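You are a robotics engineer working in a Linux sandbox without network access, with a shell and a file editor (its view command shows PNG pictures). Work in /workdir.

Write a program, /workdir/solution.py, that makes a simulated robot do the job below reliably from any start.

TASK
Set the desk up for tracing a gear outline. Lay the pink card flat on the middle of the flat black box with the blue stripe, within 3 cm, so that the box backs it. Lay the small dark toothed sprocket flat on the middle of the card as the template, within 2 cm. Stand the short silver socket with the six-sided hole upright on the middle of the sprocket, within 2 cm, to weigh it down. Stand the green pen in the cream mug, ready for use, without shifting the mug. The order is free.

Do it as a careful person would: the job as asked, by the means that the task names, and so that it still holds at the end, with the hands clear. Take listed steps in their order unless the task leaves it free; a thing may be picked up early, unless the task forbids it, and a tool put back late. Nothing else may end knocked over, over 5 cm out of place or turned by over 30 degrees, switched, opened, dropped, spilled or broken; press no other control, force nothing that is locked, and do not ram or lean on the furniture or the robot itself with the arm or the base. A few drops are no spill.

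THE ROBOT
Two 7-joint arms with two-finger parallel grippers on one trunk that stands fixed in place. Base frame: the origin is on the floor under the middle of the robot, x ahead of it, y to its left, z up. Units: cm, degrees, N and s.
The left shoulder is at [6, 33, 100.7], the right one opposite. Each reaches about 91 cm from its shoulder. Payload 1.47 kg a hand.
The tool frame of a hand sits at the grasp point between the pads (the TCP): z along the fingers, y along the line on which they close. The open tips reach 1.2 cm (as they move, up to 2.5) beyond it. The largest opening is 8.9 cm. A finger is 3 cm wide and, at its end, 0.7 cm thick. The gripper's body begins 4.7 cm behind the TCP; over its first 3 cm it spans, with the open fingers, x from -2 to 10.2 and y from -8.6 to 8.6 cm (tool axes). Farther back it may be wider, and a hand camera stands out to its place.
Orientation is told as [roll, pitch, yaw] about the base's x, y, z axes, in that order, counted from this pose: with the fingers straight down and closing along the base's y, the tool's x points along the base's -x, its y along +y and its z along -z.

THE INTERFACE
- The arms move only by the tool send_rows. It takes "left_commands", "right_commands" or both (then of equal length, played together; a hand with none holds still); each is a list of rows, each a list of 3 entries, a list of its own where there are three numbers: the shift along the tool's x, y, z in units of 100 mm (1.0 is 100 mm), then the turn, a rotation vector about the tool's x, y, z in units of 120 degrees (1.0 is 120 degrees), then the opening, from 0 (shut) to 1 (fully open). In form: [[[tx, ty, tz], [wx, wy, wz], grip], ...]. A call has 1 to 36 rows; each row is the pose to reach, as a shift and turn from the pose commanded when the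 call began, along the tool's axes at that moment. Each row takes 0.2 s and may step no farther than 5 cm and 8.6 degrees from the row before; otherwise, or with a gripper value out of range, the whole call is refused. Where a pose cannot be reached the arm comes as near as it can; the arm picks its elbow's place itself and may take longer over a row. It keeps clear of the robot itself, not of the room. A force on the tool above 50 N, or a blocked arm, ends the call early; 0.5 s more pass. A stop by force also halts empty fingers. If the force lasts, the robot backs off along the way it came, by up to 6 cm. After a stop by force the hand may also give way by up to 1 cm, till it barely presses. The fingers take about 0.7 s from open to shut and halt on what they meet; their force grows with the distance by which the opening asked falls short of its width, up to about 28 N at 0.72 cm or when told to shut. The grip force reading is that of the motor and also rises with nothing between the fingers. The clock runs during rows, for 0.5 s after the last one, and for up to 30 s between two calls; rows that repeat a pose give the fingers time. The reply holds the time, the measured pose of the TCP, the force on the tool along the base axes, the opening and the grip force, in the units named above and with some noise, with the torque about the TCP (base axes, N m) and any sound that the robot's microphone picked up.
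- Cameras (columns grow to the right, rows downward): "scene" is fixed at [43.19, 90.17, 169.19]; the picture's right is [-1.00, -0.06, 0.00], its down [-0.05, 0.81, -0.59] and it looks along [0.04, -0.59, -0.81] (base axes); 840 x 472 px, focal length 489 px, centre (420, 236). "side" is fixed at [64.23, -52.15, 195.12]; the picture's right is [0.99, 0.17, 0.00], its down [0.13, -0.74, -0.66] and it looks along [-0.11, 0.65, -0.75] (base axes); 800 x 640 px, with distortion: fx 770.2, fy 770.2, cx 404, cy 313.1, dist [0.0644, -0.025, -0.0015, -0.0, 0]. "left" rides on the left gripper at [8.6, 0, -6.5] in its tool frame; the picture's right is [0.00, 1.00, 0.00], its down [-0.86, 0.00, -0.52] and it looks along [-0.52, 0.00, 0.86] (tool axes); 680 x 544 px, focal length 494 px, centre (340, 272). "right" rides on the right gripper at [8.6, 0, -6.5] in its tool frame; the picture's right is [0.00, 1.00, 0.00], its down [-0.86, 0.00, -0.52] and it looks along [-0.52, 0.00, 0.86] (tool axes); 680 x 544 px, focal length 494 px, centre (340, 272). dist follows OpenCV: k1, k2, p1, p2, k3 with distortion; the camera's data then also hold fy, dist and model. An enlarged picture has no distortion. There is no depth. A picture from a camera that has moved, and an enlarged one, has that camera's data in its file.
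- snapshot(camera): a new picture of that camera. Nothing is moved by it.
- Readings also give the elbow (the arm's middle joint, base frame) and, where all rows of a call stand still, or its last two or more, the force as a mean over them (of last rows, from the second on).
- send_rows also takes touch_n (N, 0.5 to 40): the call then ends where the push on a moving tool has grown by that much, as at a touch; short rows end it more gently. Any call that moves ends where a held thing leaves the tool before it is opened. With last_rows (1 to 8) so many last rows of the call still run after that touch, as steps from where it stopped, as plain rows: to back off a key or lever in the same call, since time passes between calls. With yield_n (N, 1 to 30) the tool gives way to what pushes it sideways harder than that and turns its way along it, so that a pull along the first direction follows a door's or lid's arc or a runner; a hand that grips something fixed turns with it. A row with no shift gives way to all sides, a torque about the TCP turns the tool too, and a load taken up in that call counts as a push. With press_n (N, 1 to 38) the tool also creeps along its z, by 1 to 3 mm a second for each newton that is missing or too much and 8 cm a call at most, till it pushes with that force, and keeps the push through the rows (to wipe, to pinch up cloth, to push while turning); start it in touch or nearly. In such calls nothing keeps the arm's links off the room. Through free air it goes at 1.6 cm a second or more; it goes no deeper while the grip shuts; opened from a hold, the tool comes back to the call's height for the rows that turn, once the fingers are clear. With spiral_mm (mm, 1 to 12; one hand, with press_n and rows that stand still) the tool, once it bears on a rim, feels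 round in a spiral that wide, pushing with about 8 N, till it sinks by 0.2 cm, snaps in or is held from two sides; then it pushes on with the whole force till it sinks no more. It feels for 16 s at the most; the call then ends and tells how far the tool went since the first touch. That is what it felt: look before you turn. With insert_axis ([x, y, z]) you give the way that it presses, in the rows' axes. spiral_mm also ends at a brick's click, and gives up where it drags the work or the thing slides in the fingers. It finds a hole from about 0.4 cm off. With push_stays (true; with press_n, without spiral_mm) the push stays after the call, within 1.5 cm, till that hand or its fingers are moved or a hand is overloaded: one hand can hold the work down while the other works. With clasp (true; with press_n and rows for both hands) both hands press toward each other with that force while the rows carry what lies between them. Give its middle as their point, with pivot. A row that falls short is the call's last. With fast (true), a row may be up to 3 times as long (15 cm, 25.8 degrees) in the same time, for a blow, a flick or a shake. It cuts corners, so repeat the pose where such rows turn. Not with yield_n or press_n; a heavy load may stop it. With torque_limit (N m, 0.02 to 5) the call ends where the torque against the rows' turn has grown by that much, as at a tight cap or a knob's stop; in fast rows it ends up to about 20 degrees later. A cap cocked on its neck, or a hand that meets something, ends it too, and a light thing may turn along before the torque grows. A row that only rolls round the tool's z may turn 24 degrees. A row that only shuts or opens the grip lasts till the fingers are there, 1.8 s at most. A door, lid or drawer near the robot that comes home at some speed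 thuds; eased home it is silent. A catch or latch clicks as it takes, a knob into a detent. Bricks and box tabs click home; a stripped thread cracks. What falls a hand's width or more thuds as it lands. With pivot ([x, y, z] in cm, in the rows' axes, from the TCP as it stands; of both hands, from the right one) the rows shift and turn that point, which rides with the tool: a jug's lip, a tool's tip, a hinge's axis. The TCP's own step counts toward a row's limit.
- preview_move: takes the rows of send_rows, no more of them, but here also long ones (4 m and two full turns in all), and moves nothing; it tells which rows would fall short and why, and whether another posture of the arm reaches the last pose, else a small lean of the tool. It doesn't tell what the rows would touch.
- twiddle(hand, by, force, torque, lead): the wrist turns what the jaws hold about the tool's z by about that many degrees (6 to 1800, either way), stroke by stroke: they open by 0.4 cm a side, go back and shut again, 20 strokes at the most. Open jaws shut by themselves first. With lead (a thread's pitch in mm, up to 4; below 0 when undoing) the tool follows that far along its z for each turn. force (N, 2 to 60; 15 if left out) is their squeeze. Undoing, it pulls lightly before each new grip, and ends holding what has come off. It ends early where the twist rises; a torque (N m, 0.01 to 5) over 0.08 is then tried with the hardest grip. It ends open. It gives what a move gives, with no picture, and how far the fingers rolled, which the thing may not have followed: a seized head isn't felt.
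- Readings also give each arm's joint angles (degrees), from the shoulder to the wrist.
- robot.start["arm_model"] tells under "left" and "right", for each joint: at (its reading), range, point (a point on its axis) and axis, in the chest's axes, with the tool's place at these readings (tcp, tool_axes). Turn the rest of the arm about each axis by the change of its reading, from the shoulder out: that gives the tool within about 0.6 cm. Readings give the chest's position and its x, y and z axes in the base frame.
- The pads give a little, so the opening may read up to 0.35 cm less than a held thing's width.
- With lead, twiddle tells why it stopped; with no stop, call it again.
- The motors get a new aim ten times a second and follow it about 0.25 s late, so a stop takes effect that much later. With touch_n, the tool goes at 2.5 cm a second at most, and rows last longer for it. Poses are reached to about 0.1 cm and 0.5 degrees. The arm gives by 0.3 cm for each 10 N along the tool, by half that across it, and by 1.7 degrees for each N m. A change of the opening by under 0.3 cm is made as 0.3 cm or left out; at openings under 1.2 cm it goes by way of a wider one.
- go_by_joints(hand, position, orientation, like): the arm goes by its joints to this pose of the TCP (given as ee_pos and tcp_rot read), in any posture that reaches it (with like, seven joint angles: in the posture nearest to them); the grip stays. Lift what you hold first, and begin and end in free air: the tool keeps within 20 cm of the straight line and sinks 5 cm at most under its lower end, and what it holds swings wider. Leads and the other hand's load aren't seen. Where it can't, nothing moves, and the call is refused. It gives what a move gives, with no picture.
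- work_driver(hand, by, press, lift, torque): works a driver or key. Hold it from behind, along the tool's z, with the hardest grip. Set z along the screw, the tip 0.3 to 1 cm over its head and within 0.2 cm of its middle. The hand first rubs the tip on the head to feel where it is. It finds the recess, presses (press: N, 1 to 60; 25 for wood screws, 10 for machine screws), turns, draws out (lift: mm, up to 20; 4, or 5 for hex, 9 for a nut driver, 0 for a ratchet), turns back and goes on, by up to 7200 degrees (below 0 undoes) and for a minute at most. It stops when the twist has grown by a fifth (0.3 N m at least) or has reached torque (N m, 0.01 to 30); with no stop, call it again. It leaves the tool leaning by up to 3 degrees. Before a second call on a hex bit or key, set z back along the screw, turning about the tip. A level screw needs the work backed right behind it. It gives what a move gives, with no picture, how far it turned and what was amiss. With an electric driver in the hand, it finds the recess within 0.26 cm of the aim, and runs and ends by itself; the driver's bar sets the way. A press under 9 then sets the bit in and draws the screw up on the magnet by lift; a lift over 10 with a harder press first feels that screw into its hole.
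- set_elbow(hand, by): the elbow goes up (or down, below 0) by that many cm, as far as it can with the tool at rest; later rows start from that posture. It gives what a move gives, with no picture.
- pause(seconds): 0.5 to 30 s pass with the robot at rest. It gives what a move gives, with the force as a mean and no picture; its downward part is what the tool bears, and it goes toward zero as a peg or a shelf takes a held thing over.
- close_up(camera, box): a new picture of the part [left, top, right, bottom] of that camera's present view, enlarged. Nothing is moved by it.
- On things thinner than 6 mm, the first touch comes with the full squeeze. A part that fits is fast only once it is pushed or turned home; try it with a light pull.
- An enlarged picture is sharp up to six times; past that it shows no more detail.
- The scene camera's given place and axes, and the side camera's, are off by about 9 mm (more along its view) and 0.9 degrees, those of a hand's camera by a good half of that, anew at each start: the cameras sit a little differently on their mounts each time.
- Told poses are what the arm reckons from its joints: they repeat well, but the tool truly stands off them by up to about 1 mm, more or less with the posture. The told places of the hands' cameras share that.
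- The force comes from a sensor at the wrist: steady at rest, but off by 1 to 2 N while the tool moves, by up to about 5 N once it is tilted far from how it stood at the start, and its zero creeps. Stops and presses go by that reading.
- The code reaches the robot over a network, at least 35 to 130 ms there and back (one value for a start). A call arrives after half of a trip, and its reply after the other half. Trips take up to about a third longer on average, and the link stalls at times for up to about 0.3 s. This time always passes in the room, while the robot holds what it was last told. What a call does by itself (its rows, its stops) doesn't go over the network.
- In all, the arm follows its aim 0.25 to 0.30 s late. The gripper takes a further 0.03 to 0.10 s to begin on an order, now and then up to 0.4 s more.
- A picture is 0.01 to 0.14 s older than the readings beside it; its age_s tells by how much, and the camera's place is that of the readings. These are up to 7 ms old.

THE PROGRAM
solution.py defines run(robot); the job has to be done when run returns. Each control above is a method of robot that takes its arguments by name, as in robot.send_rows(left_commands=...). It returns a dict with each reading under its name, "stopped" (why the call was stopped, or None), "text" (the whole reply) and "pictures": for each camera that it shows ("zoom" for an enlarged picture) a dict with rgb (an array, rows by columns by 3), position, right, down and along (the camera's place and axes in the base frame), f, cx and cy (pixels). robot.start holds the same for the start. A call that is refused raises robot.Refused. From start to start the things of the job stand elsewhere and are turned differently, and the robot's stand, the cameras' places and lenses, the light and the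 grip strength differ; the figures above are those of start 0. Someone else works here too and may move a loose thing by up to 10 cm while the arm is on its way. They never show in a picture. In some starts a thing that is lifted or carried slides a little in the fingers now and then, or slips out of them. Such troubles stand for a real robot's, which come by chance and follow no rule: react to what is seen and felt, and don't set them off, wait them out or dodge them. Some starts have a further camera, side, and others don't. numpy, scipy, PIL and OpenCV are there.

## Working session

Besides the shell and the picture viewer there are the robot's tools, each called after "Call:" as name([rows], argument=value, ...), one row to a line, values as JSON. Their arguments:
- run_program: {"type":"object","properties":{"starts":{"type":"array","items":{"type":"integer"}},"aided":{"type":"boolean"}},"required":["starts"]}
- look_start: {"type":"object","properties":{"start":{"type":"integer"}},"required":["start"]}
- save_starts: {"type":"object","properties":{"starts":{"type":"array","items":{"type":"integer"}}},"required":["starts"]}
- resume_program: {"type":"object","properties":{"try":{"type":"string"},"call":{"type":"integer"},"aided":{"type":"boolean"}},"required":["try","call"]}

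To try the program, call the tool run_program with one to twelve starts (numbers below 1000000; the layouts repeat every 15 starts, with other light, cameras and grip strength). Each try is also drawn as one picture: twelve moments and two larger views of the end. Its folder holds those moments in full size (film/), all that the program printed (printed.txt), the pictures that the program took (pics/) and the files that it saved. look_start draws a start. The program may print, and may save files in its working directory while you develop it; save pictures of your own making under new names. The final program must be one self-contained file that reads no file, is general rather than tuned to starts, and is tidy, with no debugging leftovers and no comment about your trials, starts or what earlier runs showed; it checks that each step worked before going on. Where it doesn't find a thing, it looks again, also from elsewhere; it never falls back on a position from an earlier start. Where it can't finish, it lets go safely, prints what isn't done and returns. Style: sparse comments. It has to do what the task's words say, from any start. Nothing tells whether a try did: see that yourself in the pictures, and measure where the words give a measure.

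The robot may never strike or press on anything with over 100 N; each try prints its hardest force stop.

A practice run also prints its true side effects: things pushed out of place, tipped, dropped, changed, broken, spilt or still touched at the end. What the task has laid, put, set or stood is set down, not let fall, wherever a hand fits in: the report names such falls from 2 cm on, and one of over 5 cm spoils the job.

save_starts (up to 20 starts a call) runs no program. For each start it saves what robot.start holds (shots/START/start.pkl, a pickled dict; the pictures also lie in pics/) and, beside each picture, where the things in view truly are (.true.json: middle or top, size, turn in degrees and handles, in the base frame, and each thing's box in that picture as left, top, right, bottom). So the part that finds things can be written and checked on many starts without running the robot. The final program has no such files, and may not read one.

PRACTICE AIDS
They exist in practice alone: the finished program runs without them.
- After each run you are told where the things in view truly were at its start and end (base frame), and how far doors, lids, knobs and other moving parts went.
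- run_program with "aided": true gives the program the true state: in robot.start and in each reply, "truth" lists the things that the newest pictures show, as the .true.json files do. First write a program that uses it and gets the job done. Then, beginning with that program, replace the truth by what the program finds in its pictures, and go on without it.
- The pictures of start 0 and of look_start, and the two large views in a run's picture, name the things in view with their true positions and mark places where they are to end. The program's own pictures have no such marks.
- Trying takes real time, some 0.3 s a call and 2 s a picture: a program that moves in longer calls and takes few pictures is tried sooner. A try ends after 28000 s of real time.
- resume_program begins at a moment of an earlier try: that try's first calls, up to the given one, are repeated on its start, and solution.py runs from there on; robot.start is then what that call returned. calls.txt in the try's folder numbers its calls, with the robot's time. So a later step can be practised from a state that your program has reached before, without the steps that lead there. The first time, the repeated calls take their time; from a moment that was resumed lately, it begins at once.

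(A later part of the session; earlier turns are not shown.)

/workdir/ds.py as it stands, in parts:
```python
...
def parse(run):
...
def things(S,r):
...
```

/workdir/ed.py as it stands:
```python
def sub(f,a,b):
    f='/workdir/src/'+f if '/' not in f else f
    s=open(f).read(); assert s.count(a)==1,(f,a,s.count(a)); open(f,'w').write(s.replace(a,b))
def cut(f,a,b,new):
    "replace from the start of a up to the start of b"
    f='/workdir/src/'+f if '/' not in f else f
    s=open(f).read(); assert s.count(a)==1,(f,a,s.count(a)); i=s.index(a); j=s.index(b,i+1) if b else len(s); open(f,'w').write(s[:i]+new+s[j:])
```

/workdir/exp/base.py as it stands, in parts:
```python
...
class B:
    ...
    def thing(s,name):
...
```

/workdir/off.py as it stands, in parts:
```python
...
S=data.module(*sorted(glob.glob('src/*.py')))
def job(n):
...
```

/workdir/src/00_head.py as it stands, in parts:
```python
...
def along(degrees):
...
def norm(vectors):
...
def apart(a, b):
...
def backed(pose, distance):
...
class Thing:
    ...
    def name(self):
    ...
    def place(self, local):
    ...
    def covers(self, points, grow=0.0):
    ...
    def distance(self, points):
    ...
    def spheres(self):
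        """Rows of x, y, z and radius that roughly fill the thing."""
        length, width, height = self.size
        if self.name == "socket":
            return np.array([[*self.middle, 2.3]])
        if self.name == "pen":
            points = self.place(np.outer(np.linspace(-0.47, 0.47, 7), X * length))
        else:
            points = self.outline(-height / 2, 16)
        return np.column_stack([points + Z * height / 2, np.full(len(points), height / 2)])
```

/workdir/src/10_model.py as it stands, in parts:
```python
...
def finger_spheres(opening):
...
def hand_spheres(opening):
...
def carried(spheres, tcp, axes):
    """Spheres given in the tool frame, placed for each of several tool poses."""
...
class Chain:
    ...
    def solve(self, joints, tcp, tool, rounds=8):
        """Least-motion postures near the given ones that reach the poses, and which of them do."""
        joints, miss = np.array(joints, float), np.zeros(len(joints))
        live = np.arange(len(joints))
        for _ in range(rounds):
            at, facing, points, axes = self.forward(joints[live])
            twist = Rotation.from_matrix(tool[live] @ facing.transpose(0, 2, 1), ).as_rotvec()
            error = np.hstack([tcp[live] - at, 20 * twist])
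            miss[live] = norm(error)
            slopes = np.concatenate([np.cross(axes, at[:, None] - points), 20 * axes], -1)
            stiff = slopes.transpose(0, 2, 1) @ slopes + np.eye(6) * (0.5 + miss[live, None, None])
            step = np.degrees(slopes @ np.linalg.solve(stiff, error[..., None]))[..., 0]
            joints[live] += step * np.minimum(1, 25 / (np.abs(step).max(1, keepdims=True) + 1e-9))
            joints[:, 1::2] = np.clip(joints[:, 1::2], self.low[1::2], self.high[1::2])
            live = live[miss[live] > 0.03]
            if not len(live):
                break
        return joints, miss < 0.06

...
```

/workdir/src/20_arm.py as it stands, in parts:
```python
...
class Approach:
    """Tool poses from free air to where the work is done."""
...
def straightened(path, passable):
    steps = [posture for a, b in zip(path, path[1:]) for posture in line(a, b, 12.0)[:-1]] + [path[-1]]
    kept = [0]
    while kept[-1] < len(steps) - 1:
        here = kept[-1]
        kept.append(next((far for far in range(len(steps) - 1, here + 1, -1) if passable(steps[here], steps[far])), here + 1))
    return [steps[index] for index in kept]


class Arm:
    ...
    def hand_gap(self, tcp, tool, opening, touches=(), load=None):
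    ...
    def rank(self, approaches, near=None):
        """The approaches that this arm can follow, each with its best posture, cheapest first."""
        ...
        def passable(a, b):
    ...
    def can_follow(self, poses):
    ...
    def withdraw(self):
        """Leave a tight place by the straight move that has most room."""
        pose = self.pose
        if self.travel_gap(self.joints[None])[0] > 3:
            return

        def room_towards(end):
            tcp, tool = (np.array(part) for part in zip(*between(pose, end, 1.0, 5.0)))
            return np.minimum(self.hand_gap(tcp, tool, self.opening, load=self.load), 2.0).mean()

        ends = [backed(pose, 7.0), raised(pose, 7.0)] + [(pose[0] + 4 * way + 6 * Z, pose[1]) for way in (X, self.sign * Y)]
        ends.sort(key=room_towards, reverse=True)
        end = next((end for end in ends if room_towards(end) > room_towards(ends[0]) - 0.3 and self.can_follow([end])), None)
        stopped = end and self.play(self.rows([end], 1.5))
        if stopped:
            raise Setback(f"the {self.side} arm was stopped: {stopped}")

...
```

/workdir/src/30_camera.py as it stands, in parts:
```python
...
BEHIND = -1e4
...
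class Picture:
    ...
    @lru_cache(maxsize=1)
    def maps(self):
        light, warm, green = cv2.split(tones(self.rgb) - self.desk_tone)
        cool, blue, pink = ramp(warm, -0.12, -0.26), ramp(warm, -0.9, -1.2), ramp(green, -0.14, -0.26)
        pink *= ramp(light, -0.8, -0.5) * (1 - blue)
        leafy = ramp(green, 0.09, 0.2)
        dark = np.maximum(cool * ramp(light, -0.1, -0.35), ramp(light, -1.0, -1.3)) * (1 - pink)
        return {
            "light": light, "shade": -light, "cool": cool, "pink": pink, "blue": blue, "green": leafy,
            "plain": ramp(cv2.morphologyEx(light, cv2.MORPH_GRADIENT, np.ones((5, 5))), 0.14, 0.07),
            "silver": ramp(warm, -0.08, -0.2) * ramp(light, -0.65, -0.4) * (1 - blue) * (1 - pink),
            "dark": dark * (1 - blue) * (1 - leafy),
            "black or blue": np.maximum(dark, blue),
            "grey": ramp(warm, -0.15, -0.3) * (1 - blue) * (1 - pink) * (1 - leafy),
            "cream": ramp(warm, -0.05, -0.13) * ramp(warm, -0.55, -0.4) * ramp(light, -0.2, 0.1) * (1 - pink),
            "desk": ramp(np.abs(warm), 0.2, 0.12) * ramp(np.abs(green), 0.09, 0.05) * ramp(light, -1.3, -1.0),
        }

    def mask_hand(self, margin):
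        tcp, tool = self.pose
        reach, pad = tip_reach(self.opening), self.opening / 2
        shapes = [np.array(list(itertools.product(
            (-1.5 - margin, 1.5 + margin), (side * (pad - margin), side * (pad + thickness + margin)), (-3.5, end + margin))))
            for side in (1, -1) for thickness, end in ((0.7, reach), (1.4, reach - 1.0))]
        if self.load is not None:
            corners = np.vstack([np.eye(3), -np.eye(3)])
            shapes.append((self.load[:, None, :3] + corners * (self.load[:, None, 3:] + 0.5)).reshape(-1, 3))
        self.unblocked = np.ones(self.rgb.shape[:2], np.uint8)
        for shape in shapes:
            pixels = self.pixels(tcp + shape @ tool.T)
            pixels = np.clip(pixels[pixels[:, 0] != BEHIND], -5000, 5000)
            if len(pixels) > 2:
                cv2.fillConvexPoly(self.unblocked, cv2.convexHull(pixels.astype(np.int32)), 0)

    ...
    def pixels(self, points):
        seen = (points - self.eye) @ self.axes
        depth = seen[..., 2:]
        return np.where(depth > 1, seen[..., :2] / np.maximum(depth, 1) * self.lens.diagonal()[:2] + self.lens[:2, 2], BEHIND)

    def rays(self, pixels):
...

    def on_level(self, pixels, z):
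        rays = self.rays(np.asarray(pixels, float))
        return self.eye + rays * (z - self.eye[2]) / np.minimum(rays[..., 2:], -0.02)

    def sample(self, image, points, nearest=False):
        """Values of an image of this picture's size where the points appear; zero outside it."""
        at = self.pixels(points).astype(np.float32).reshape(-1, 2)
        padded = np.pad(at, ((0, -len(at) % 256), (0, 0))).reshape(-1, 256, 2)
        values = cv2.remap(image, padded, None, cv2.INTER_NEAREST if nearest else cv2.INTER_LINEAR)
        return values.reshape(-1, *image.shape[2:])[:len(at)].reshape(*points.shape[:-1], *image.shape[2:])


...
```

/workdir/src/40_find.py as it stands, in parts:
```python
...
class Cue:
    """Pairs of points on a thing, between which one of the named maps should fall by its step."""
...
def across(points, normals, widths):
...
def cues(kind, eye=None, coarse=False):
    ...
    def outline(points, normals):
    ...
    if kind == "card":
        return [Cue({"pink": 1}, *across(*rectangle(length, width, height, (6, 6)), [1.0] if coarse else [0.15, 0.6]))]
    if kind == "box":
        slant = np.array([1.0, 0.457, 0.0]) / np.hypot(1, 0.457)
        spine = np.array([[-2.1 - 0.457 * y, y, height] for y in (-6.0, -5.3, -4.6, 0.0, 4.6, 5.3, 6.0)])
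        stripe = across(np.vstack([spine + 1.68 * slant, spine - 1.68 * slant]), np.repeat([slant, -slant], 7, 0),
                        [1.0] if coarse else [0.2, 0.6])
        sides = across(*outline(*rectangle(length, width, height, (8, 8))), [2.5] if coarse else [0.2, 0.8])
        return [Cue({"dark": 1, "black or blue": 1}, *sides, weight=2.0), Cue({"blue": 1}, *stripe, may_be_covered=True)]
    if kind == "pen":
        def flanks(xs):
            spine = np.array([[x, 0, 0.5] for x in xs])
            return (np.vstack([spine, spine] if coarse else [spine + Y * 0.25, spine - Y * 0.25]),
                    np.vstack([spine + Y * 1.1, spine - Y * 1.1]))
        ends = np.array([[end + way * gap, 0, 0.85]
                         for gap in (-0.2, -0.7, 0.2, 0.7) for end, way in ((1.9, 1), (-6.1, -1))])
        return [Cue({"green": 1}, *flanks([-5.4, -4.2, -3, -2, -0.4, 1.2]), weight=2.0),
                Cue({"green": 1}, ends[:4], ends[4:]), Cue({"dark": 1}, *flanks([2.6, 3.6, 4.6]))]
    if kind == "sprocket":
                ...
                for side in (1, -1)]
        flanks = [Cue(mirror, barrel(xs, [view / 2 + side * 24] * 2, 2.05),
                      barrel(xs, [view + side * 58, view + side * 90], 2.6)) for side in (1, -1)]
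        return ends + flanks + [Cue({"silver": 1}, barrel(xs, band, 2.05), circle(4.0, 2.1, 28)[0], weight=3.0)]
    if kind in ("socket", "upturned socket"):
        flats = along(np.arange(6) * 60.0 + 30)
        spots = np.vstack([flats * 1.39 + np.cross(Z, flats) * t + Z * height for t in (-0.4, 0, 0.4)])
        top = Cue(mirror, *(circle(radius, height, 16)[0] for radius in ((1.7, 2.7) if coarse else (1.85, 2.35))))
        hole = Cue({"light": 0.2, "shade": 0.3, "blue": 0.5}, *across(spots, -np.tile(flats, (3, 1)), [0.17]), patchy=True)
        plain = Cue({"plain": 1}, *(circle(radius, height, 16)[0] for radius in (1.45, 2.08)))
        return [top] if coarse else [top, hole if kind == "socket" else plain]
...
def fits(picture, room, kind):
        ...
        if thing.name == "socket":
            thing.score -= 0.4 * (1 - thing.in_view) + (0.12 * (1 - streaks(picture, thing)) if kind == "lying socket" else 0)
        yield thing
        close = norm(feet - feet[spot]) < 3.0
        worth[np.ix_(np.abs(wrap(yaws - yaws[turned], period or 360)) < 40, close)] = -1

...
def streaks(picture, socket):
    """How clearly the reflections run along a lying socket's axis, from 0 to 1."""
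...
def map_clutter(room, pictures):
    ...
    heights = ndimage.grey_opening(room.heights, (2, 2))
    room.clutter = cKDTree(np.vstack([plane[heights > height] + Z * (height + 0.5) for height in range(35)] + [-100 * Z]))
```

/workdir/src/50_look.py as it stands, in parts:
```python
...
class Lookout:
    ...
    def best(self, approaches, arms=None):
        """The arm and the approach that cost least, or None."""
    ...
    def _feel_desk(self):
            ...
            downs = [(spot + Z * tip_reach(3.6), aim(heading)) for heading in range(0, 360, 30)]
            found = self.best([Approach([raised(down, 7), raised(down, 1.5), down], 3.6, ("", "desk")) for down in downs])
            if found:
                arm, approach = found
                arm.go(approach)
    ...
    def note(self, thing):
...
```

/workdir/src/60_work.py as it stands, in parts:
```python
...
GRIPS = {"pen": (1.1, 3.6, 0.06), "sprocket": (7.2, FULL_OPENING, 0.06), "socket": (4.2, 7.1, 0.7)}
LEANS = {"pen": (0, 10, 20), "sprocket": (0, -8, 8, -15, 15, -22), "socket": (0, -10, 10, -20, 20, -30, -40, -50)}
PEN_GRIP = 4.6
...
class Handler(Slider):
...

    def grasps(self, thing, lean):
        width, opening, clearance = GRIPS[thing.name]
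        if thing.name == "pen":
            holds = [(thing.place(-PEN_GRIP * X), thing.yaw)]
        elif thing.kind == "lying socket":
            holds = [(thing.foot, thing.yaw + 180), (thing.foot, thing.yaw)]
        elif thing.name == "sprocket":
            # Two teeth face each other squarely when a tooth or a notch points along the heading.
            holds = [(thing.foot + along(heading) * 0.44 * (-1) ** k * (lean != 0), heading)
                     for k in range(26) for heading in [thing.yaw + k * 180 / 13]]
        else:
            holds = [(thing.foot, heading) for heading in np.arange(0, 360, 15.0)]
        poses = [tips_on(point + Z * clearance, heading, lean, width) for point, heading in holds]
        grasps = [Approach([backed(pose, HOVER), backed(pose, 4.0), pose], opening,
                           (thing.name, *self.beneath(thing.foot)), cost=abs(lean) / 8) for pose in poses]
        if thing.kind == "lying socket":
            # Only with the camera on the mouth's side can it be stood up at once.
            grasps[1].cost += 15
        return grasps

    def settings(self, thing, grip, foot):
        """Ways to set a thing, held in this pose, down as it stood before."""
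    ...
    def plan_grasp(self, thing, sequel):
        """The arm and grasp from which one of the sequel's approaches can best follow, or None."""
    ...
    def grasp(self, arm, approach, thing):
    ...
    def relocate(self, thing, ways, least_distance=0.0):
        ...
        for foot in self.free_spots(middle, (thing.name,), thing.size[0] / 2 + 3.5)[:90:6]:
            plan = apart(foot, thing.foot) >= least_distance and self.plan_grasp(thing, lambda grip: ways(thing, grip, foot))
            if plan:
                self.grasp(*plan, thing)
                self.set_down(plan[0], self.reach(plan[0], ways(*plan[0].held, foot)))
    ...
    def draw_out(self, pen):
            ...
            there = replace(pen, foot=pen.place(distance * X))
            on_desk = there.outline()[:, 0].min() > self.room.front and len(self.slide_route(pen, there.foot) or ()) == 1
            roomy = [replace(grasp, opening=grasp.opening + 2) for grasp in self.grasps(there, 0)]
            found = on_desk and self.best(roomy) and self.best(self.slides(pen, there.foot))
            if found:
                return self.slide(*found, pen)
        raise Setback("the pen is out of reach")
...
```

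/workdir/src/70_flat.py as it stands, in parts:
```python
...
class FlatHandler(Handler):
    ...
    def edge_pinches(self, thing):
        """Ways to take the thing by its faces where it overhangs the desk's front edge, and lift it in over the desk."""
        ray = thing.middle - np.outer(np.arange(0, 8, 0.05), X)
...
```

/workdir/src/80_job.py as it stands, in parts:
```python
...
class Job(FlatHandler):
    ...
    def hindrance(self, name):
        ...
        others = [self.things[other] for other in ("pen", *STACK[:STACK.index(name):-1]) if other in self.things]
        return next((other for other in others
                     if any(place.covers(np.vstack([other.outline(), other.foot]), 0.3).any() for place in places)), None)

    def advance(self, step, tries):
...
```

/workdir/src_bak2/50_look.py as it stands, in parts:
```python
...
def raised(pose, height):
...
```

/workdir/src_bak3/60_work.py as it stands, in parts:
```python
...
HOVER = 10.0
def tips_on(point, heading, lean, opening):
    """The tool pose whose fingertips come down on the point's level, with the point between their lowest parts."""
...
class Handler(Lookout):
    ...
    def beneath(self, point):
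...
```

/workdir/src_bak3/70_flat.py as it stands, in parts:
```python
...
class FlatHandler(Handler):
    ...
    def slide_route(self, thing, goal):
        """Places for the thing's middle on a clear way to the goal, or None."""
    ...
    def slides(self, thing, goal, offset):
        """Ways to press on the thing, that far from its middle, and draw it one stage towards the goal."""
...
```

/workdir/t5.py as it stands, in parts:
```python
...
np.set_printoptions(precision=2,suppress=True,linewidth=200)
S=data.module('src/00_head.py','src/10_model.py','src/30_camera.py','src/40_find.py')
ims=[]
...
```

```bash
cd /workdir && cat exp/dbg.py exp/res.py dev.sh; ls runs/037_start114 runs/032_start114; grep -n "note\b\|Thing(kind='box'" runs/037_start114/log.txt | head -5 | cut -c1-220; cat runs/037_start114/printed.txt | tail -20
```

```text
# ---- development only
import time as _time
np.set_printoptions(precision=2,suppress=True,linewidth=220)
_LOG=[]
def log(*a):
    with open('log.txt','a') as f: print(*a,file=f)
class Spy:
    def __init__(s,r): s.r=r; s.start=r.start; s.Refused=r.Refused; s.n=0; s.truth={}; s.upd(r.start)
    def upd(s,rep):
        for t in rep.get('truth') or []: s.truth[t['name']]=t
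    def __getattr__(s,k):
        f=getattr(s.r,k)
        def g(**kw):
            s.n+=1
            try: rep=f(**kw)
            except s.Refused as e: log(s.n,k,'REFUSED',e,np.round(kw.get('like',0))); raise
            s.upd(rep)
            h=kw.get('hand') or ('left' if 'left_commands' in kw else 'right' if 'right_commands' in kw else kw.get('camera'))
            o={a:b for a,b in kw.items() if not a.endswith('commands') and a not in('position','orientation','like','hand','camera')}
            if k in('snapshot','close_up'):
                log(s.n,k,h,' | '.join('%s %s y%s t%s'%(t['name'].split()[-1],t['centre'],t['yaw'],t['tilt']) for t in rep.get('truth') or [] if 'yaw' in t and 'binder' not in t['name']))
            elif k=='pause': log(s.n,'pause',kw)
            elif k=='preview_move': log(s.n,'preview',rep['text'][:300] if 'short' in rep['text'] else 'ok')
            else: log(s.n,'t%.1f'%rep['time'],k[:5],h,len(kw.get(h+'_commands',[])),o,rep[h+'_ee_pos'],rep[h+'_tcp_rot'],'F',rep[h+'_ft_force'],'op',rep[h+'_opening'],rep[h+'_finger_force'],'q',np.round(rep[h+'_joint angles']).astype(int).tolist(),'STOP '+rep['stopped'] if rep['stopped'] else '',('like %s %s'%(np.round(kw['like']).astype(int).tolist(),np.round(kw['position'],1))) if 'like' in kw and (rep['stopped'] or abs(np.array(kw['like'])-rep[h+'_joint angles']).max()>4) else '')
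            return rep
        return g
def _trace(cls,name,show=lambda r:''):
    f=getattr(cls,name)
    def g(self,*a,**k):
        t=_time.process_time(); log('>>',name,*[x for x in a if isinstance(x,(str,Thing))])
        try: r=f(self,*a,**k)
        except Setback as e: log('!!',name,e); raise
        log('<<',name,'%.1fs'%(_time.process_time()-t),show(r)); return r
    setattr(cls,name,g)
def _ap(a): return 'cost %.1f z%s q%s'%(a.cost,a.poses[-1][1][:,2],np.round(a.joints).astype(int).tolist())
def _plan(r): return r and (r[-2].side,_ap(r[-1]))
for _n in('sight','search'): _trace(Job,_n,str)
for _n in('plan_grasp','plan_pinch'): _trace(Job,_n,_plan)
for _n in('survey','stand_pen','lay','stand_socket','relocate','slide','grasp','carry_over','shift','nudge','draw_out','set_aside','set_down','lay_down','recover','check','put_down','note_slip','let_go','advance'): _trace(Job,_n)
_trace(Job,'_feel_desk',str)
def guarded(f):
    def run(robot):
        import traceback
        try: f(Spy(robot))
        except Exception as e: log(traceback.format_exc()); print('ENDED BY',repr(e)[:150])
    return run
_gw=green_within_rim
def green_within_rim(p,m): r=_gw(p,m); log('green',r); return r
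_full=run
@guarded
def run(robot):
    import pickle
    st=pickle.load(open('/workdir/shots/114/start.pkl','rb'))
    robot.start={**st,**robot.start,'pictures':{}}
    _full(robot)
#!/bin/bash
cd /workdir; cat src/*.py exp/dbg.py exp/${1:-full}.py > solution.py; python3 -m pyflakes solution.py 2>/dev/null | grep -v redefinition; python3 -c "import solution"
runs/032_start114:
calls.txt
ds.pkl
film
film.png
log.txt
pics
printed.txt
solution.py

runs/037_start114:
calls.txt
film
film.png
log.txt
pics
printed.txt
solution.py
Setback: the socket was not found
Setback: the socket is out of reach
Setback: the socket is out of reach
Setback: the socket is out of reach
Setback: the socket is out of reach
Setback: the socket is out of reach
Setback: the socket is out of reach
Setback: the socket is out of reach
Not done: the socket does not stand on the middle of the sprocket.
```

```bash
cd /workdir && grep -n "<< sight.*Thing" runs/037_start114/log.txt | cut -c1-200 | tail -12; cat > t30.py <<'EOF'
from off import *
J,R=job(9)
r=J.room
print(r.front,r.back,r.ends)
for k,t in J.things.items(): print(t)
EOF
OMP_NUM_THREADS=1 python3 t30.py
```

```text
34:<< sight 0.1s Thing(kind='mug', foot=array([59.15, 34.75, 81.98]), yaw=260.0, score=0.9630410075187683, in_view=1.0)
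48:<< sight 0.1s Thing(kind='sprocket', foot=array([69.54,  3.91, 86.18]), yaw=-1.153846153846154, score=0.8925423622131348, in_view=1.0)
52:<< sight 0.1s Thing(kind='sprocket', foot=array([69.43,  3.96, 86.18]), yaw=-2.3076923076923084, score=0.8800681829452515, in_view=1.0)
66:<< sight 0.1s Thing(kind='sprocket', foot=array([69.19,  2.48, 86.18]), yaw=1.1538461538461537, score=0.945895254611969, in_view=1.0)
178:<< sight 0.5s Thing(kind='lying socket', foot=array([81.43,  4.95, 81.98]), yaw=55.0, score=0.9850879907608032, in_view=1.0)
29.899999999999945 89.59999999999974 (-93.0, 73.0)
Thing(kind='box', foot=array([69.2,  2.3, 81.9]), yaw=149.79166666666669, score=0.9763157367706299, in_view=1.0)
Thing(kind='mug', foot=array([59.4, 34.9, 81.9]), yaw=260.0, score=0.9835695028305054, in_view=1.0)
Thing(kind='card', foot=array([33.9, 32.3, 81.9]), yaw=94.0, score=0.9761330485343933, in_view=1.0)
Thing(kind='pen', foot=array([42.4, -3.2, 81.9]), yaw=49.0, score=0.9987186789512634, in_view=1.0)
Thing(kind='sprocket', foot=array([ 82.7, -18.6,  81.9]), yaw=6.923076923076922, score=0.997032642364502, in_view=1.0)
Thing(kind='socket', foot=array([76.3, 36.4, 81.9]), yaw=0.0, score=1.0, in_view=1.0)
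```

View /workdir/runs/037_start114/film.png

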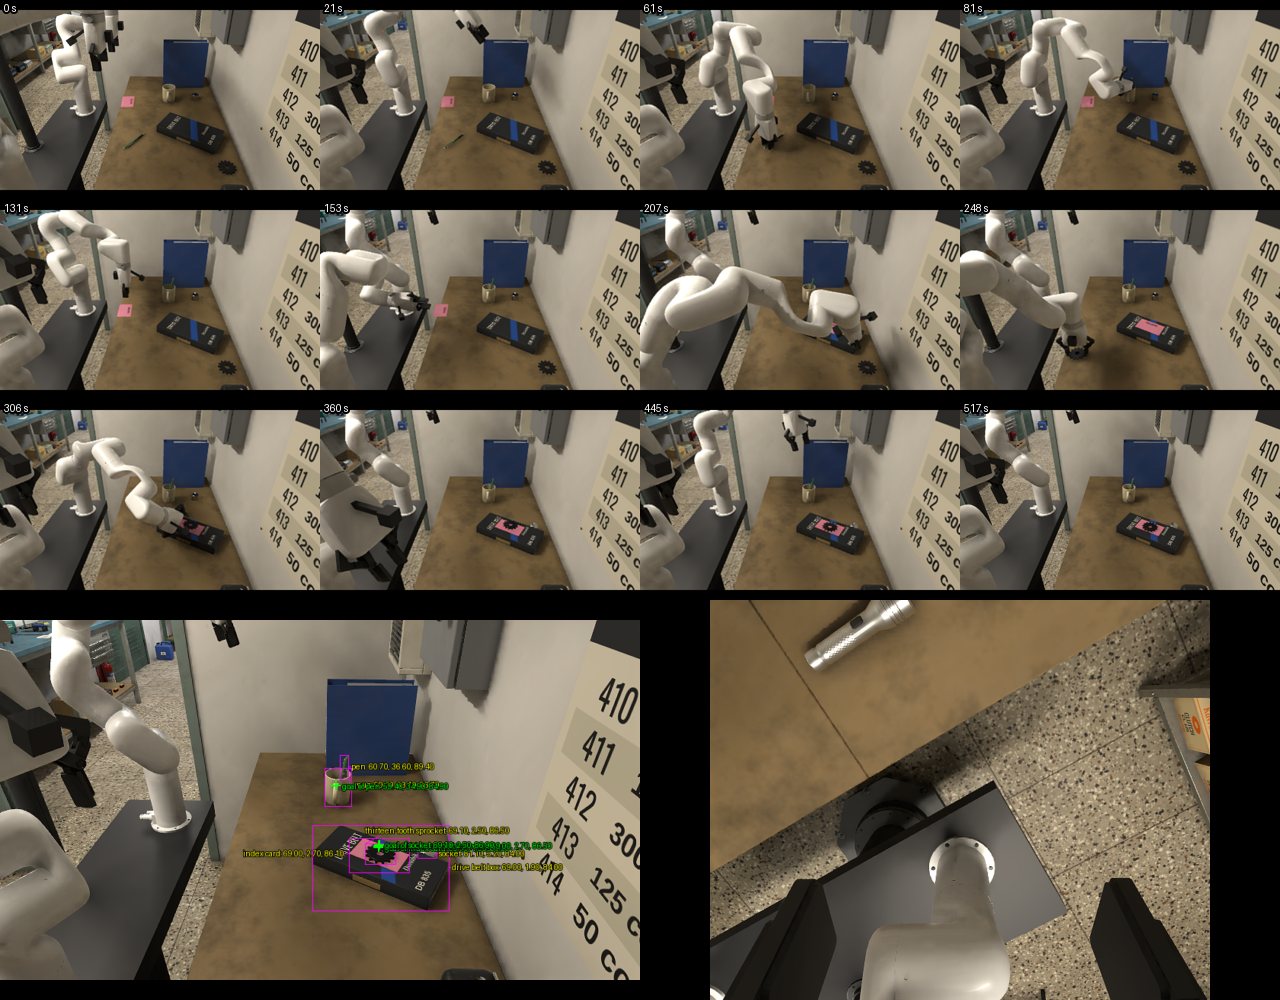

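```bash
cd /workdir && cat > t30.py <<'EOF'
from off import *
J,R=job(9)
r=J.room
J.note(S.Thing('card',np.array([69.0,2.7,85.9]),150)); J.note(S.Thing('sprocket',np.array([69.2,2.5,86.1]),0)); del J.things['pen']
s=J.note(S.Thing('lying socket',np.array([81.43,4.95,81.9]),55.))
print('box gap',J.things['box'].distance(s.middle))
for sh in (0,0.5,1.0):
  for lean in (0,-10,10,-20,20,-30,30,-40,40,50):
    t=S.replace(s,foot=s.place(sh*S.X))
    gs=J.grasps(t,lean)
    out=[]
    for g in gs:
        tcp,tool=(np.array(p) for p in zip(*g.poses))
        a=J.arms[0]
        out.append((a.hand_gap(tcp,tool,g.opening,g.touches).round(1).tolist(),[round(float(S.norm(tcp-24.7*tool[:,:,2]-b.chain.shoulder).max())) for b in J.arms],[len(b.rank([g])) for b in J.arms]))
    print(sh,lean,out)
EOF
OMP_NUM_THREADS=1 python3 t30.py
```

```text
box gap 1.4572408086775859
0 0 [([-4.3, 0.5, -0.1], [83, 87], [0, 0]), ([-4.3, 1.4, -0.1], [83, 87], [0, 0])]
0 -10 [([-4.0, 1.6, 0.2], [81, 82], [0, 0]), ([-4.0, 0.5, -0.4], [84, 91], [0, 0])]
0 10 [([-4.0, -0.4, -0.4], [84, 91], [0, 0]), ([-4.0, 1.7, 0.2], [81, 82], [0, 0])]
0 -20 [([-1.5, 1.5, 0.1], [80, 78], [0, 0]), ([-3.1, -1.9, -1.2], [86, 97], [0, 0])]
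0 20 [([-3.1, -1.9, -1.2], [86, 97], [0, 0]), ([-1.5, 1.5, 0.1], [80, 78], [0, 0])]
0 -30 [([2.8, 1.2, -0.1], [79, 74], [0, 0]), ([-6.6, -4.8, -3.7], [88, 101], [0, 0])]
0 30 [([-6.6, -4.8, -3.7], [88, 101], [0, 0]), ([2.8, 1.2, -0.3], [79, 74], [0, 0])]
0 -40 [([4.9, 0.8, -0.4], [79, 71], [0, 0]), ([-9.7, -7.5, -6.0], [90, 106], [0, 0])]
0 40 [([-9.7, -7.5, -6.0], [90, 106], [0, 0]), ([4.9, 0.5, -2.5], [79, 71], [0, 0])]
0 50 [([-12.5, -9.8, -8.1], [92, 110], [0, 0]), ([3.5, -1.4, -3.6], [79, 68], [0, 0])]
0.5 0 [([-4.3, 0.2, 0.2], [83, 87], [0, 0]), ([-4.3, 1.1, 0.4], [83, 87], [0, 0])]
0.5 -10 [([-4.0, 1.4, 0.7], [81, 82], [0, 0]), ([-4.0, 0.3, 0.1], [84, 92], [0, 0])]
0.5 10 [([-4.0, -0.7, -0.3], [84, 92], [0, 0]), ([-4.0, 1.8, 0.7], [81, 82], [0, 0])]
0.5 -20 [([-1.7, 1.5, 0.4], [80, 78], [0, 0]), ([-3.4, -2.2, -1.4], [86, 97], [0, 0])]
0.5 20 [([-3.4, -2.2, -1.4], [86, 97], [0, 0]), ([-1.7, 1.5, 0.4], [80, 78], [0, 0])]
0.5 -30 [([2.6, 1.2, 0.0], [79, 74], [0, 0]), ([-6.8, -5.1, -4.0], [88, 102], [0, 0])]
0.5 30 [([-6.8, -5.1, -4.0], [88, 102], [0, 0]), ([2.6, 1.2, -0.3], [79, 74], [0, 0])]
0.5 -40 [([5.0, 0.8, -0.3], [79, 71], [0, 0]), ([-10.0, -7.8, -6.3], [90, 106], [0, 0])]
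0.5 40 [([-10.0, -7.8, -6.3], [90, 106], [0, 0]), ([5.0, 0.5, -2.5], [79, 71], [0, 0])]
0.5 50 [([-12.7, -10.1, -8.4], [92, 110], [0, 0]), ([3.6, -1.9, -3.6], [78, 68], [0, 0])]
1.0 0 [([-4.3, -0.1, -0.1], [83, 87], [0, 0]), ([-4.3, 0.8, 0.8], [83, 87], [0, 0])]
1.0 -10 [([-4.0, 1.1, 0.7], [82, 82], [0, 0]), ([-4.0, -0.0, 0.4], [85, 92], [0, 0])]
1.0 10 [([-4.0, -1.0, -0.6], [85, 92], [0, 0]), ([-4.0, 1.7, 1.1], [82, 82], [0, 0])]
1.0 -20 [([-1.9, 1.6, 0.7], [80, 78], [0, 0]), ([-3.7, -2.5, -1.7], [86, 97], [0, 0])]
1.0 20 [([-3.7, -2.5, -1.7], [86, 97], [0, 0]), ([-1.9, 1.6, 0.7], [80, 78], [0, 0])]
1.0 -30 [([2.4, 1.2, 0.2], [79, 75], [0, 0]), ([-7.1, -5.4, -4.3], [88, 102], [0, 0])]
1.0 30 [([-7.1, -5.4, -4.3], [88, 102], [0, 0]), ([2.4, 1.2, -0.3], [79, 75], [0, 0])]
1.0 -40 [([5.1, 0.8, -0.2], [79, 71], [0, 0]), ([-10.3, -8.1, -6.6], [90, 107], [0, 0])]
1.0 40 [([-10.3, -8.1, -6.6], [90, 107], [0, 0]), ([5.1, 0.5, -2.5], [79, 71], [0, 0])]
1.0 50 [([-13.0, -10.4, -8.6], [92, 111], [0, 0]), ([3.6, -2.3, -3.6], [78, 68], [0, 0])]
```

```bash
cd /workdir && cat > t30.py <<'EOF'
from off import *
J,R=job(9)
r=J.room
J.note(S.Thing('card',np.array([69.0,2.7,85.9]),150)); J.note(S.Thing('sprocket',np.array([69.2,2.5,86.1]),0)); del J.things['pen']
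s=J.note(S.Thing('lying socket',np.array([81.43,4.95,81.9]),55.))
for sh in (0,0.8,1.3):
 for up in (0,0.6):
  for dy in (0,-10):
   for lean in (-40,):
    t=S.replace(s,foot=s.place(sh*S.X+up*S.Z),yaw=s.yaw+dy)
    g=J.grasps(t,lean)[0]
    tcp,tool=(np.array(p) for p in zip(*g.poses))
    a=J.arms[1]
    hs=S.carried(S.hand_spheres(g.opening),tcp,tool)[-1]; fs=S.carried(S.finger_spheres(g.opening),tcp,tool)[-1]
    dh=r.distance(hs[:,:3],g.touches[:1])-hs[:,3]; df=r.distance(fs[:,:3],g.touches)-fs[:,3]+.5
    print(sh,up,dy,lean,dh.argmin(),dh.min().round(1),df.argmin(),df.min().round(1),[round(x.cost,1) for x in a.rank([g])])
EOF
OMP_NUM_THREADS=1 python3 t30.py
```

```text
0 0 0 -40 0 -0.3 1 -0.4 []
0 0 -10 -40 0 -0.3 1 -1.0 []
0 0.6 0 -40 0 0.3 1 -0.4 []
0 0.6 -10 -40 0 0.3 1 -0.7 []
0.8 0 0 -40 0 -0.3 1 0.4 []
0.8 0 -10 -40 0 -0.3 1 -0.2 []
0.8 0.6 0 -40 0 0.3 1 0.4 []
0.8 0.6 -10 -40 0 0.3 1 -0.2 []
1.3 0 0 -40 0 -0.1 1 0.9 []
1.3 0 -10 -40 0 -0.3 1 0.3 []
1.3 0.6 0 -40 0 0.4 1 0.9 []
1.3 0.6 -10 -40 0 0.3 1 0.3 []
```

```bash
cd /workdir && python3 - <<'EOF'
from ed import *
cut('src/60_work.py','    def grasps(self, thing, lean):','    def settings(self','''    def grasps(self, thing, lean):
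        width, opening, clearance = GRIPS[thing.name]
        if thing.name == "pen":
            holds = [(thing.place(-PEN_GRIP * X), thing.yaw, 0.0)]
        elif thing.kind == "lying socket":
            # Only with the camera on the mouth's side can it be stood up at once.
            holds = [(thing.place([shift, 0, abs(shift) / 2]), thing.yaw + spin, cost + 8 * abs(shift))
                     for spin, cost in ((180, 0.0), (0, 15.0)) for shift in (0.0, 1.4, -1.4)]
        elif thing.name == "sprocket":
            # Two teeth face each other squarely when a tooth or a notch points along the heading.
            holds = [(thing.foot + along(heading) * 0.44 * (-1) ** k * (lean != 0), heading, 0.0)
                     for k, heading in enumerate(thing.yaw + np.arange(26) * 180 / 13)]
        else:
            holds = [(thing.foot, heading, 0.0) for heading in np.arange(0, 360, 15.0)]
        touches = (thing.name, *self.beneath(thing.foot))
        poses = [(tips_on(point + Z * clearance, heading, lean, width), cost) for point, heading, cost in holds]
        return [Approach([backed(pose, HOVER), backed(pose, 4.0), pose], opening, touches, cost=cost + abs(lean) / 8)
                for pose, cost in poses]

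''')
EOF
sed -n 36,66p src/60_work.py; cat > t31.py <<'EOF'
from off import *
J,R=job(9)
J.note(S.Thing('card',np.array([69.0,2.7,85.9]),150)); J.note(S.Thing('sprocket',np.array([69.2,2.5,86.1]),0)); del J.things['pen']
s=J.note(S.Thing('lying socket',np.array([81.43,4.95,81.9]),55.))
for lean in S.LEANS['socket']:
    print(lean,[[round(g.cost,1) for g in a.rank(J.grasps(s,lean))] for a in J.arms])
EOF
OMP_NUM_THREADS=1 python3 t31.py
```

```text
                return [(tcp + seen.foot - target.foot, tool) for tcp, tool in poses]
        raise Setback(f"the {name} could not be kept in view")

    def grasps(self, thing, lean):
        width, opening, clearance = GRIPS[thing.name]
        if thing.name == "pen":
            holds = [(thing.place(-PEN_GRIP * X), thing.yaw, 0.0)]
        elif thing.kind == "lying socket":
            # Only with the camera on the mouth's side can it be stood up at once.
            holds = [(thing.place([shift, 0, abs(shift) / 2]), thing.yaw + spin, cost + 8 * abs(shift))
                     for spin, cost in ((180, 0.0), (0, 15.0)) for shift in (0.0, 1.4, -1.4)]
        elif thing.name == "sprocket":
            # Two teeth face each other squarely when a tooth or a notch points along the heading.
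            holds = [(thing.foot + along(heading) * 0.44 * (-1) ** k * (lean != 0), heading, 0.0)
                     for k, heading in enumerate(thing.yaw + np.arange(26) * 180 / 13)]
        else:
            holds = [(thing.foot, heading, 0.0) for heading in np.arange(0, 360, 15.0)]
        touches = (thing.name, *self.beneath(thing.foot))
        poses = [(tips_on(point + Z * clearance, heading, lean, width), cost) for point, heading, cost in holds]
        return [Approach([backed(pose, HOVER), backed(pose, 4.0), pose], opening, touches, cost=cost + abs(lean) / 8)
                for pose, cost in poses]

    def settings(self, thing, grip, foot):
        """Ways to set a thing, held in this pose, down as it stood before."""
        load, touches = held_spheres(thing, grip), (thing.name, *self.beneath(foot))
        poses = [moved_with(grip, thing, replace(thing, foot=foot, yaw=yaw)) for yaw in np.arange(0, 360, 15.0)]
        return [Approach([backed(pose, 14.0), backed(pose, 7.0), raised(pose, 1.0), pose], GRIPS[thing.name][1],
                         touches, load) for pose in poses]

    def rollings(self, socket, grip, foot):
        """Ways to set the socket down with most of a quarter turn about the pads; it settles the rest by itself."""
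0 [[], []]
-10 [[], []]
10 [[], []]
-20 [[], []]
20 [[], []]
-30 [[], []]
-40 [[], []]
-50 [[], []]
```

```bash
cd /workdir && cat > t31.py <<'EOF'
from off import *
J,R=job(9)
J.note(S.Thing('card',np.array([69.0,2.7,85.9]),150)); J.note(S.Thing('sprocket',np.array([69.2,2.5,86.1]),0)); del J.things['pen']
s=J.note(S.Thing('lying socket',np.array([81.43,4.95,81.9]),55.))
a=J.arms[1]
for lean in (-33,-35,-37,-40,-43):
    g=J.grasps(s,lean)[1]
    tcp,tool=(np.array(p) for p in zip(*g.poses))
    print(lean,a.hand_gap(tcp,tool,g.opening,g.touches),S.norm(tcp-24.7*tool[:,:,2]-a.chain.shoulder),[round(g.cost,1) for g in a.rank([g])])
box=J.things.pop('box')
for lean in (-33,-35,-37,-40,-43,-50):
    print(lean,[round(g.cost,1) for g in a.rank(J.grasps(s,lean))])
EOF
OMP_NUM_THREADS=1 python3 t31.py
```

```text
-33 [3.1 1.8 0.9] [70.8 72.6 74.1] []
-35 [4.1 1.7 0.8] [69.8 71.8 73.4] []
-37 [5.  1.7 0.7] [68.8 71.  72.7] []
-40 [5.8 1.5 0.6] [67.4 69.9 71.7] []
-43 [5.4 1.4 0.4] [66.1 68.8 70.8] [31.1]
-33 []
-35 [24.5]
-37 [24.1]
-40 [12.1, 24.7]
-43 [12.3, 24.6, 25.8]
-50 [15.6, 24.3]
```

```bash
cd /workdir && python3 - <<'EOF'
from ed import *
sub('src/60_work.py','''            holds = [(thing.place([shift, 0, abs(shift) / 2]), thing.yaw + spin, cost + 8 * abs(shift))
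                     for spin, cost in ((180, 0.0), (0, 15.0)) for shift in (0.0, 1.4, -1.4)]''','''            holds = [(thing.place(shift * X), thing.yaw + spin, cost + 10 * abs(shift))
                     for spin, cost in ((180, 0.0), (0, 15.0)) for shift in (0.0, 1.0, -1.0)]''')
EOF
./dev.sh; awk 'length>120{print FILENAME": "FNR": "length}' src/*.py; cat src/*.py > /tmp/s.py; python3 -m pyflakes /tmp/s.py
```

```text
src/20_arm.py: 47: 126
src/20_arm.py: 255: 124
src/20_arm.py: 257: 125
src/30_camera.py: 56: 126
src/30_camera.py: 75: 126
src/40_find.py: 54: 121
src/40_find.py: 84: 123
src/40_find.py: 183: 126
src/40_find.py: 300: 122
src/50_look.py: 81: 122
src/60_work.py: 166: 125
src/60_work.py: 184: 121
src/70_flat.py: 37: 121
src/80_job.py: 42: 122
python3.13: No module named pyflakes
```

```bash
cd /workdir && python3 - <<'EOF'
from ed import *
sub('src/20_arm.py','''        kept.append(next((far for far in range(len(steps) - 1, here + 1, -1) if passable(steps[here], steps[far])), here + 1))
''','''        further = range(len(steps) - 1, here + 1, -1)
        kept.append(next((far for far in further if passable(steps[here], steps[far])), here + 1))
''')
sub('src/20_arm.py','''        ends = [backed(pose, 7.0), raised(pose, 7.0)] + [(pose[0] + 4 * way + 6 * Z, pose[1]) for way in (X, self.sign * Y)]
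        ends.sort(key=room_towards, reverse=True)
        end = next((end for end in ends if room_towards(end) > room_towards(ends[0]) - 0.3 and self.can_follow([end])), None)
''','''        slanting = [(pose[0] + 4 * way + 6 * Z, pose[1]) for way in (X, self.sign * Y)]
        ends = sorted([backed(pose, 7.0), raised(pose, 7.0), *slanting], key=room_towards, reverse=True)
        enough = room_towards(ends[0]) - 0.3
        end = next((end for end in ends if room_towards(end) > enough and self.can_follow([end])), None)
''')
sub('src/30_camera.py','''        shapes = [np.array(list(itertools.product(
            (-1.5 - margin, 1.5 + margin), (side * (pad - margin), side * (pad + thickness + margin)), (-3.5, end + margin))))
            for side in (1, -1) for thickness, end in ((0.7, reach), (1.4, reach - 1.0))]
''','''        shapes = []
        for side, (thickness, end) in itertools.product((1, -1), ((0.7, reach), (1.4, reach - 1.0))):
            faces = side * (pad - margin), side * (pad + thickness + margin)
            shapes.append(np.array(list(itertools.product((-1.5 - margin, 1.5 + margin), faces, (-3.5, end + margin)))))
''')
sub('src/30_camera.py','''        depth = seen[..., 2:]
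        return np.where(depth > 1, seen[..., :2] / np.maximum(depth, 1) * self.lens.diagonal()[:2] + self.lens[:2, 2], BEHIND)
''','''        flat = seen[..., :2] / np.maximum(seen[..., 2:], 1)
        return np.where(seen[..., 2:] > 1, flat * self.lens.diagonal()[:2] + self.lens[:2, 2], BEHIND)
''')
sub('src/40_find.py','''        return [Cue({"dark": 1, "black or blue": 1}, *sides, weight=2.0), Cue({"blue": 1}, *stripe, may_be_covered=True)]
''','''        return [Cue({"dark": 1, "black or blue": 1}, *sides, weight=2.0),
                Cue({"blue": 1}, *stripe, may_be_covered=True)]
''')
sub('src/40_find.py','''        hole = Cue({"light": 0.2, "shade": 0.3, "blue": 0.5}, *across(spots, -np.tile(flats, (3, 1)), [0.17]), patchy=True)
''','''        brink = across(spots, -np.tile(flats, (3, 1)), [0.17])
        hole = Cue({"light": 0.2, "shade": 0.3, "blue": 0.5}, *brink, patchy=True)
''')
sub('src/40_find.py','''            thing.score -= 0.4 * (1 - thing.in_view) + (0.12 * (1 - streaks(picture, thing)) if kind == "lying socket" else 0)
''','''            thing.score -= 0.4 * (1 - thing.in_view)
        if kind == "lying socket":
            thing.score -= 0.12 * (1 - streaks(picture, thing))
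''')
sub('src/40_find.py','''    room.clutter = cKDTree(np.vstack([plane[heights > height] + Z * (height + 0.5) for height in range(35)] + [-100 * Z]))
''','''    layers = [plane[heights > height] + Z * (height + 0.5) for height in range(35)]
    room.clutter = cKDTree(np.vstack([*layers, -100 * Z]))
''')
sub('src/50_look.py','''            found = self.best([Approach([raised(down, 7), raised(down, 1.5), down], 3.6, ("", "desk")) for down in downs])
''','''            found = self.best([Approach([raised(down, 7), raised(down, 1.5), down], 3.6, ("", "desk"))
                               for down in downs])
''')
sub('src/60_work.py','''            plan = apart(foot, thing.foot) >= least_distance and self.plan_grasp(thing, lambda grip: ways(thing, grip, foot))
            if plan:
''','''            far_enough = apart(foot, thing.foot) >= least_distance
            plan = far_enough and self.plan_grasp(thing, lambda grip: ways(thing, grip, foot))
            if plan:
''')
sub('src/60_work.py','''            on_desk = there.outline()[:, 0].min() > self.room.front and len(self.slide_route(pen, there.foot) or ()) == 1
            roomy = [replace(grasp, opening=grasp.opening + 2) for grasp in self.grasps(there, 0)]
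            found = on_desk and self.best(roomy) and self.best(self.slides(pen, there.foot))
''','''            on_desk = there.outline()[:, 0].min() > self.room.front
            straight = on_desk and len(self.slide_route(pen, there.foot) or ()) == 1
            roomy = [replace(grasp, opening=grasp.opening + 2) for grasp in self.grasps(there, 0)]
            found = straight and self.best(roomy) and self.best(self.slides(pen, there.foot))
''')
sub('src/70_flat.py','''"""Ways to take the thing by its faces where it overhangs the desk's front edge, and lift it in over the desk."""''','''"""Ways to take the thing by its faces where it overhangs the front edge, and lift it in over the desk."""''')
sub('src/80_job.py','''        return next((other for other in others
                     if any(place.covers(np.vstack([other.outline(), other.foot]), 0.3).any() for place in places)), None)
''','''        for other in others:
            if any(place.covers(np.vstack([other.outline(), other.foot]), 0.3).any() for place in places):
                return other
        return None
''')
sub('src/10_model.py','facing.transpose(0, 2, 1), ).as_rotvec()','facing.transpose(0, 2, 1)).as_rotvec()')
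EOF
awk 'length>120{print FILENAME": "FNR": "length}' src/*.py
cat > unused.py <<'EOF'
import ast,sys,collections,glob,re
src=''.join(open(f).read() for f in sorted(glob.glob('src/*.py')))
t=ast.parse(src)
loads=collections.Counter()
for n in ast.walk(t):
    if isinstance(n,ast.Name) and isinstance(n.ctx,ast.Load): loads[n.id]+=1
    if isinstance(n,ast.Attribute) and isinstance(n.ctx,ast.Load): loads[n.attr]+=1
for n in ast.walk(t):
    if isinstance(n,(ast.FunctionDef,ast.ClassDef)) and not loads[n.name] and not n.name.startswith('__'): print('def',n.name)
    if isinstance(n,(ast.Import,ast.ImportFrom)):
        for a in n.names:
            if not loads[a.asname or a.name]: print('import',a.name)
    if isinstance(n,ast.Attribute) and isinstance(n.ctx,ast.Store) and not loads[n.attr]: print('attr',n.attr)
    if isinstance(n,ast.FunctionDef):
        st={x.id for x in ast.walk(n) if isinstance(x,ast.Name) and isinstance(x.ctx,ast.Store)}|{a.arg for a in n.args.args}
        ld={x.id for x in ast.walk(n) if isinstance(x,ast.Name) and isinstance(x.ctx,ast.Load)}
        for v in st-ld-{'_','self'}: print('local',n.name,v)
for n in t.body:
    if isinstance(n,ast.Assign):
        for x in ast.walk(n):
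            if isinstance(x,ast.Name) and isinstance(x.ctx,ast.Store) and not loads[x.id]: print('global',x.id)
import builtins
defined={x.id for x in ast.walk(t) if isinstance(x,ast.Name) and isinstance(x.ctx,ast.Store)}|{x.name for x in ast.walk(t) if isinstance(x,(ast.FunctionDef,ast.ClassDef))}|{x.arg for x in ast.walk(t) if isinstance(x,ast.arg)}|{a.asname or a.name for x in ast.walk(t) if isinstance(x,(ast.Import,ast.ImportFrom)) for a in x.names}|set(dir(builtins))|{x.name for x in ast.walk(t) if isinstance(x,ast.ExceptHandler)}
print('undefined',{x.id for x in ast.walk(t) if isinstance(x,ast.Name)}-defined)
for k in re.findall(r'"([a-z ]+)": ',src[src.index('def maps'):src.index('def mask_hand')]):
    if src.count('"%s"'%k)<2: print('map',k)
EOF
python3 unused.py
```

```text
local spheres width
def on_level
undefined set()
```

```bash
cd /workdir && grep -ln on_level *.py exp/*.py; python3 - <<'EOF'
from ed import *
cut('src/30_camera.py','    def on_level(','    def sample(','')
sub('src/00_head.py','''        length, width, height = self.size
        if self.name == "socket":''','''        length, _, height = self.size
        if self.name == "socket":''')
EOF
python3 unused.py; ./dev.sh; rm -rf src_bak8; cp -r src src_bak8
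```

```text
solution.py
t2.py
undefined set()
```

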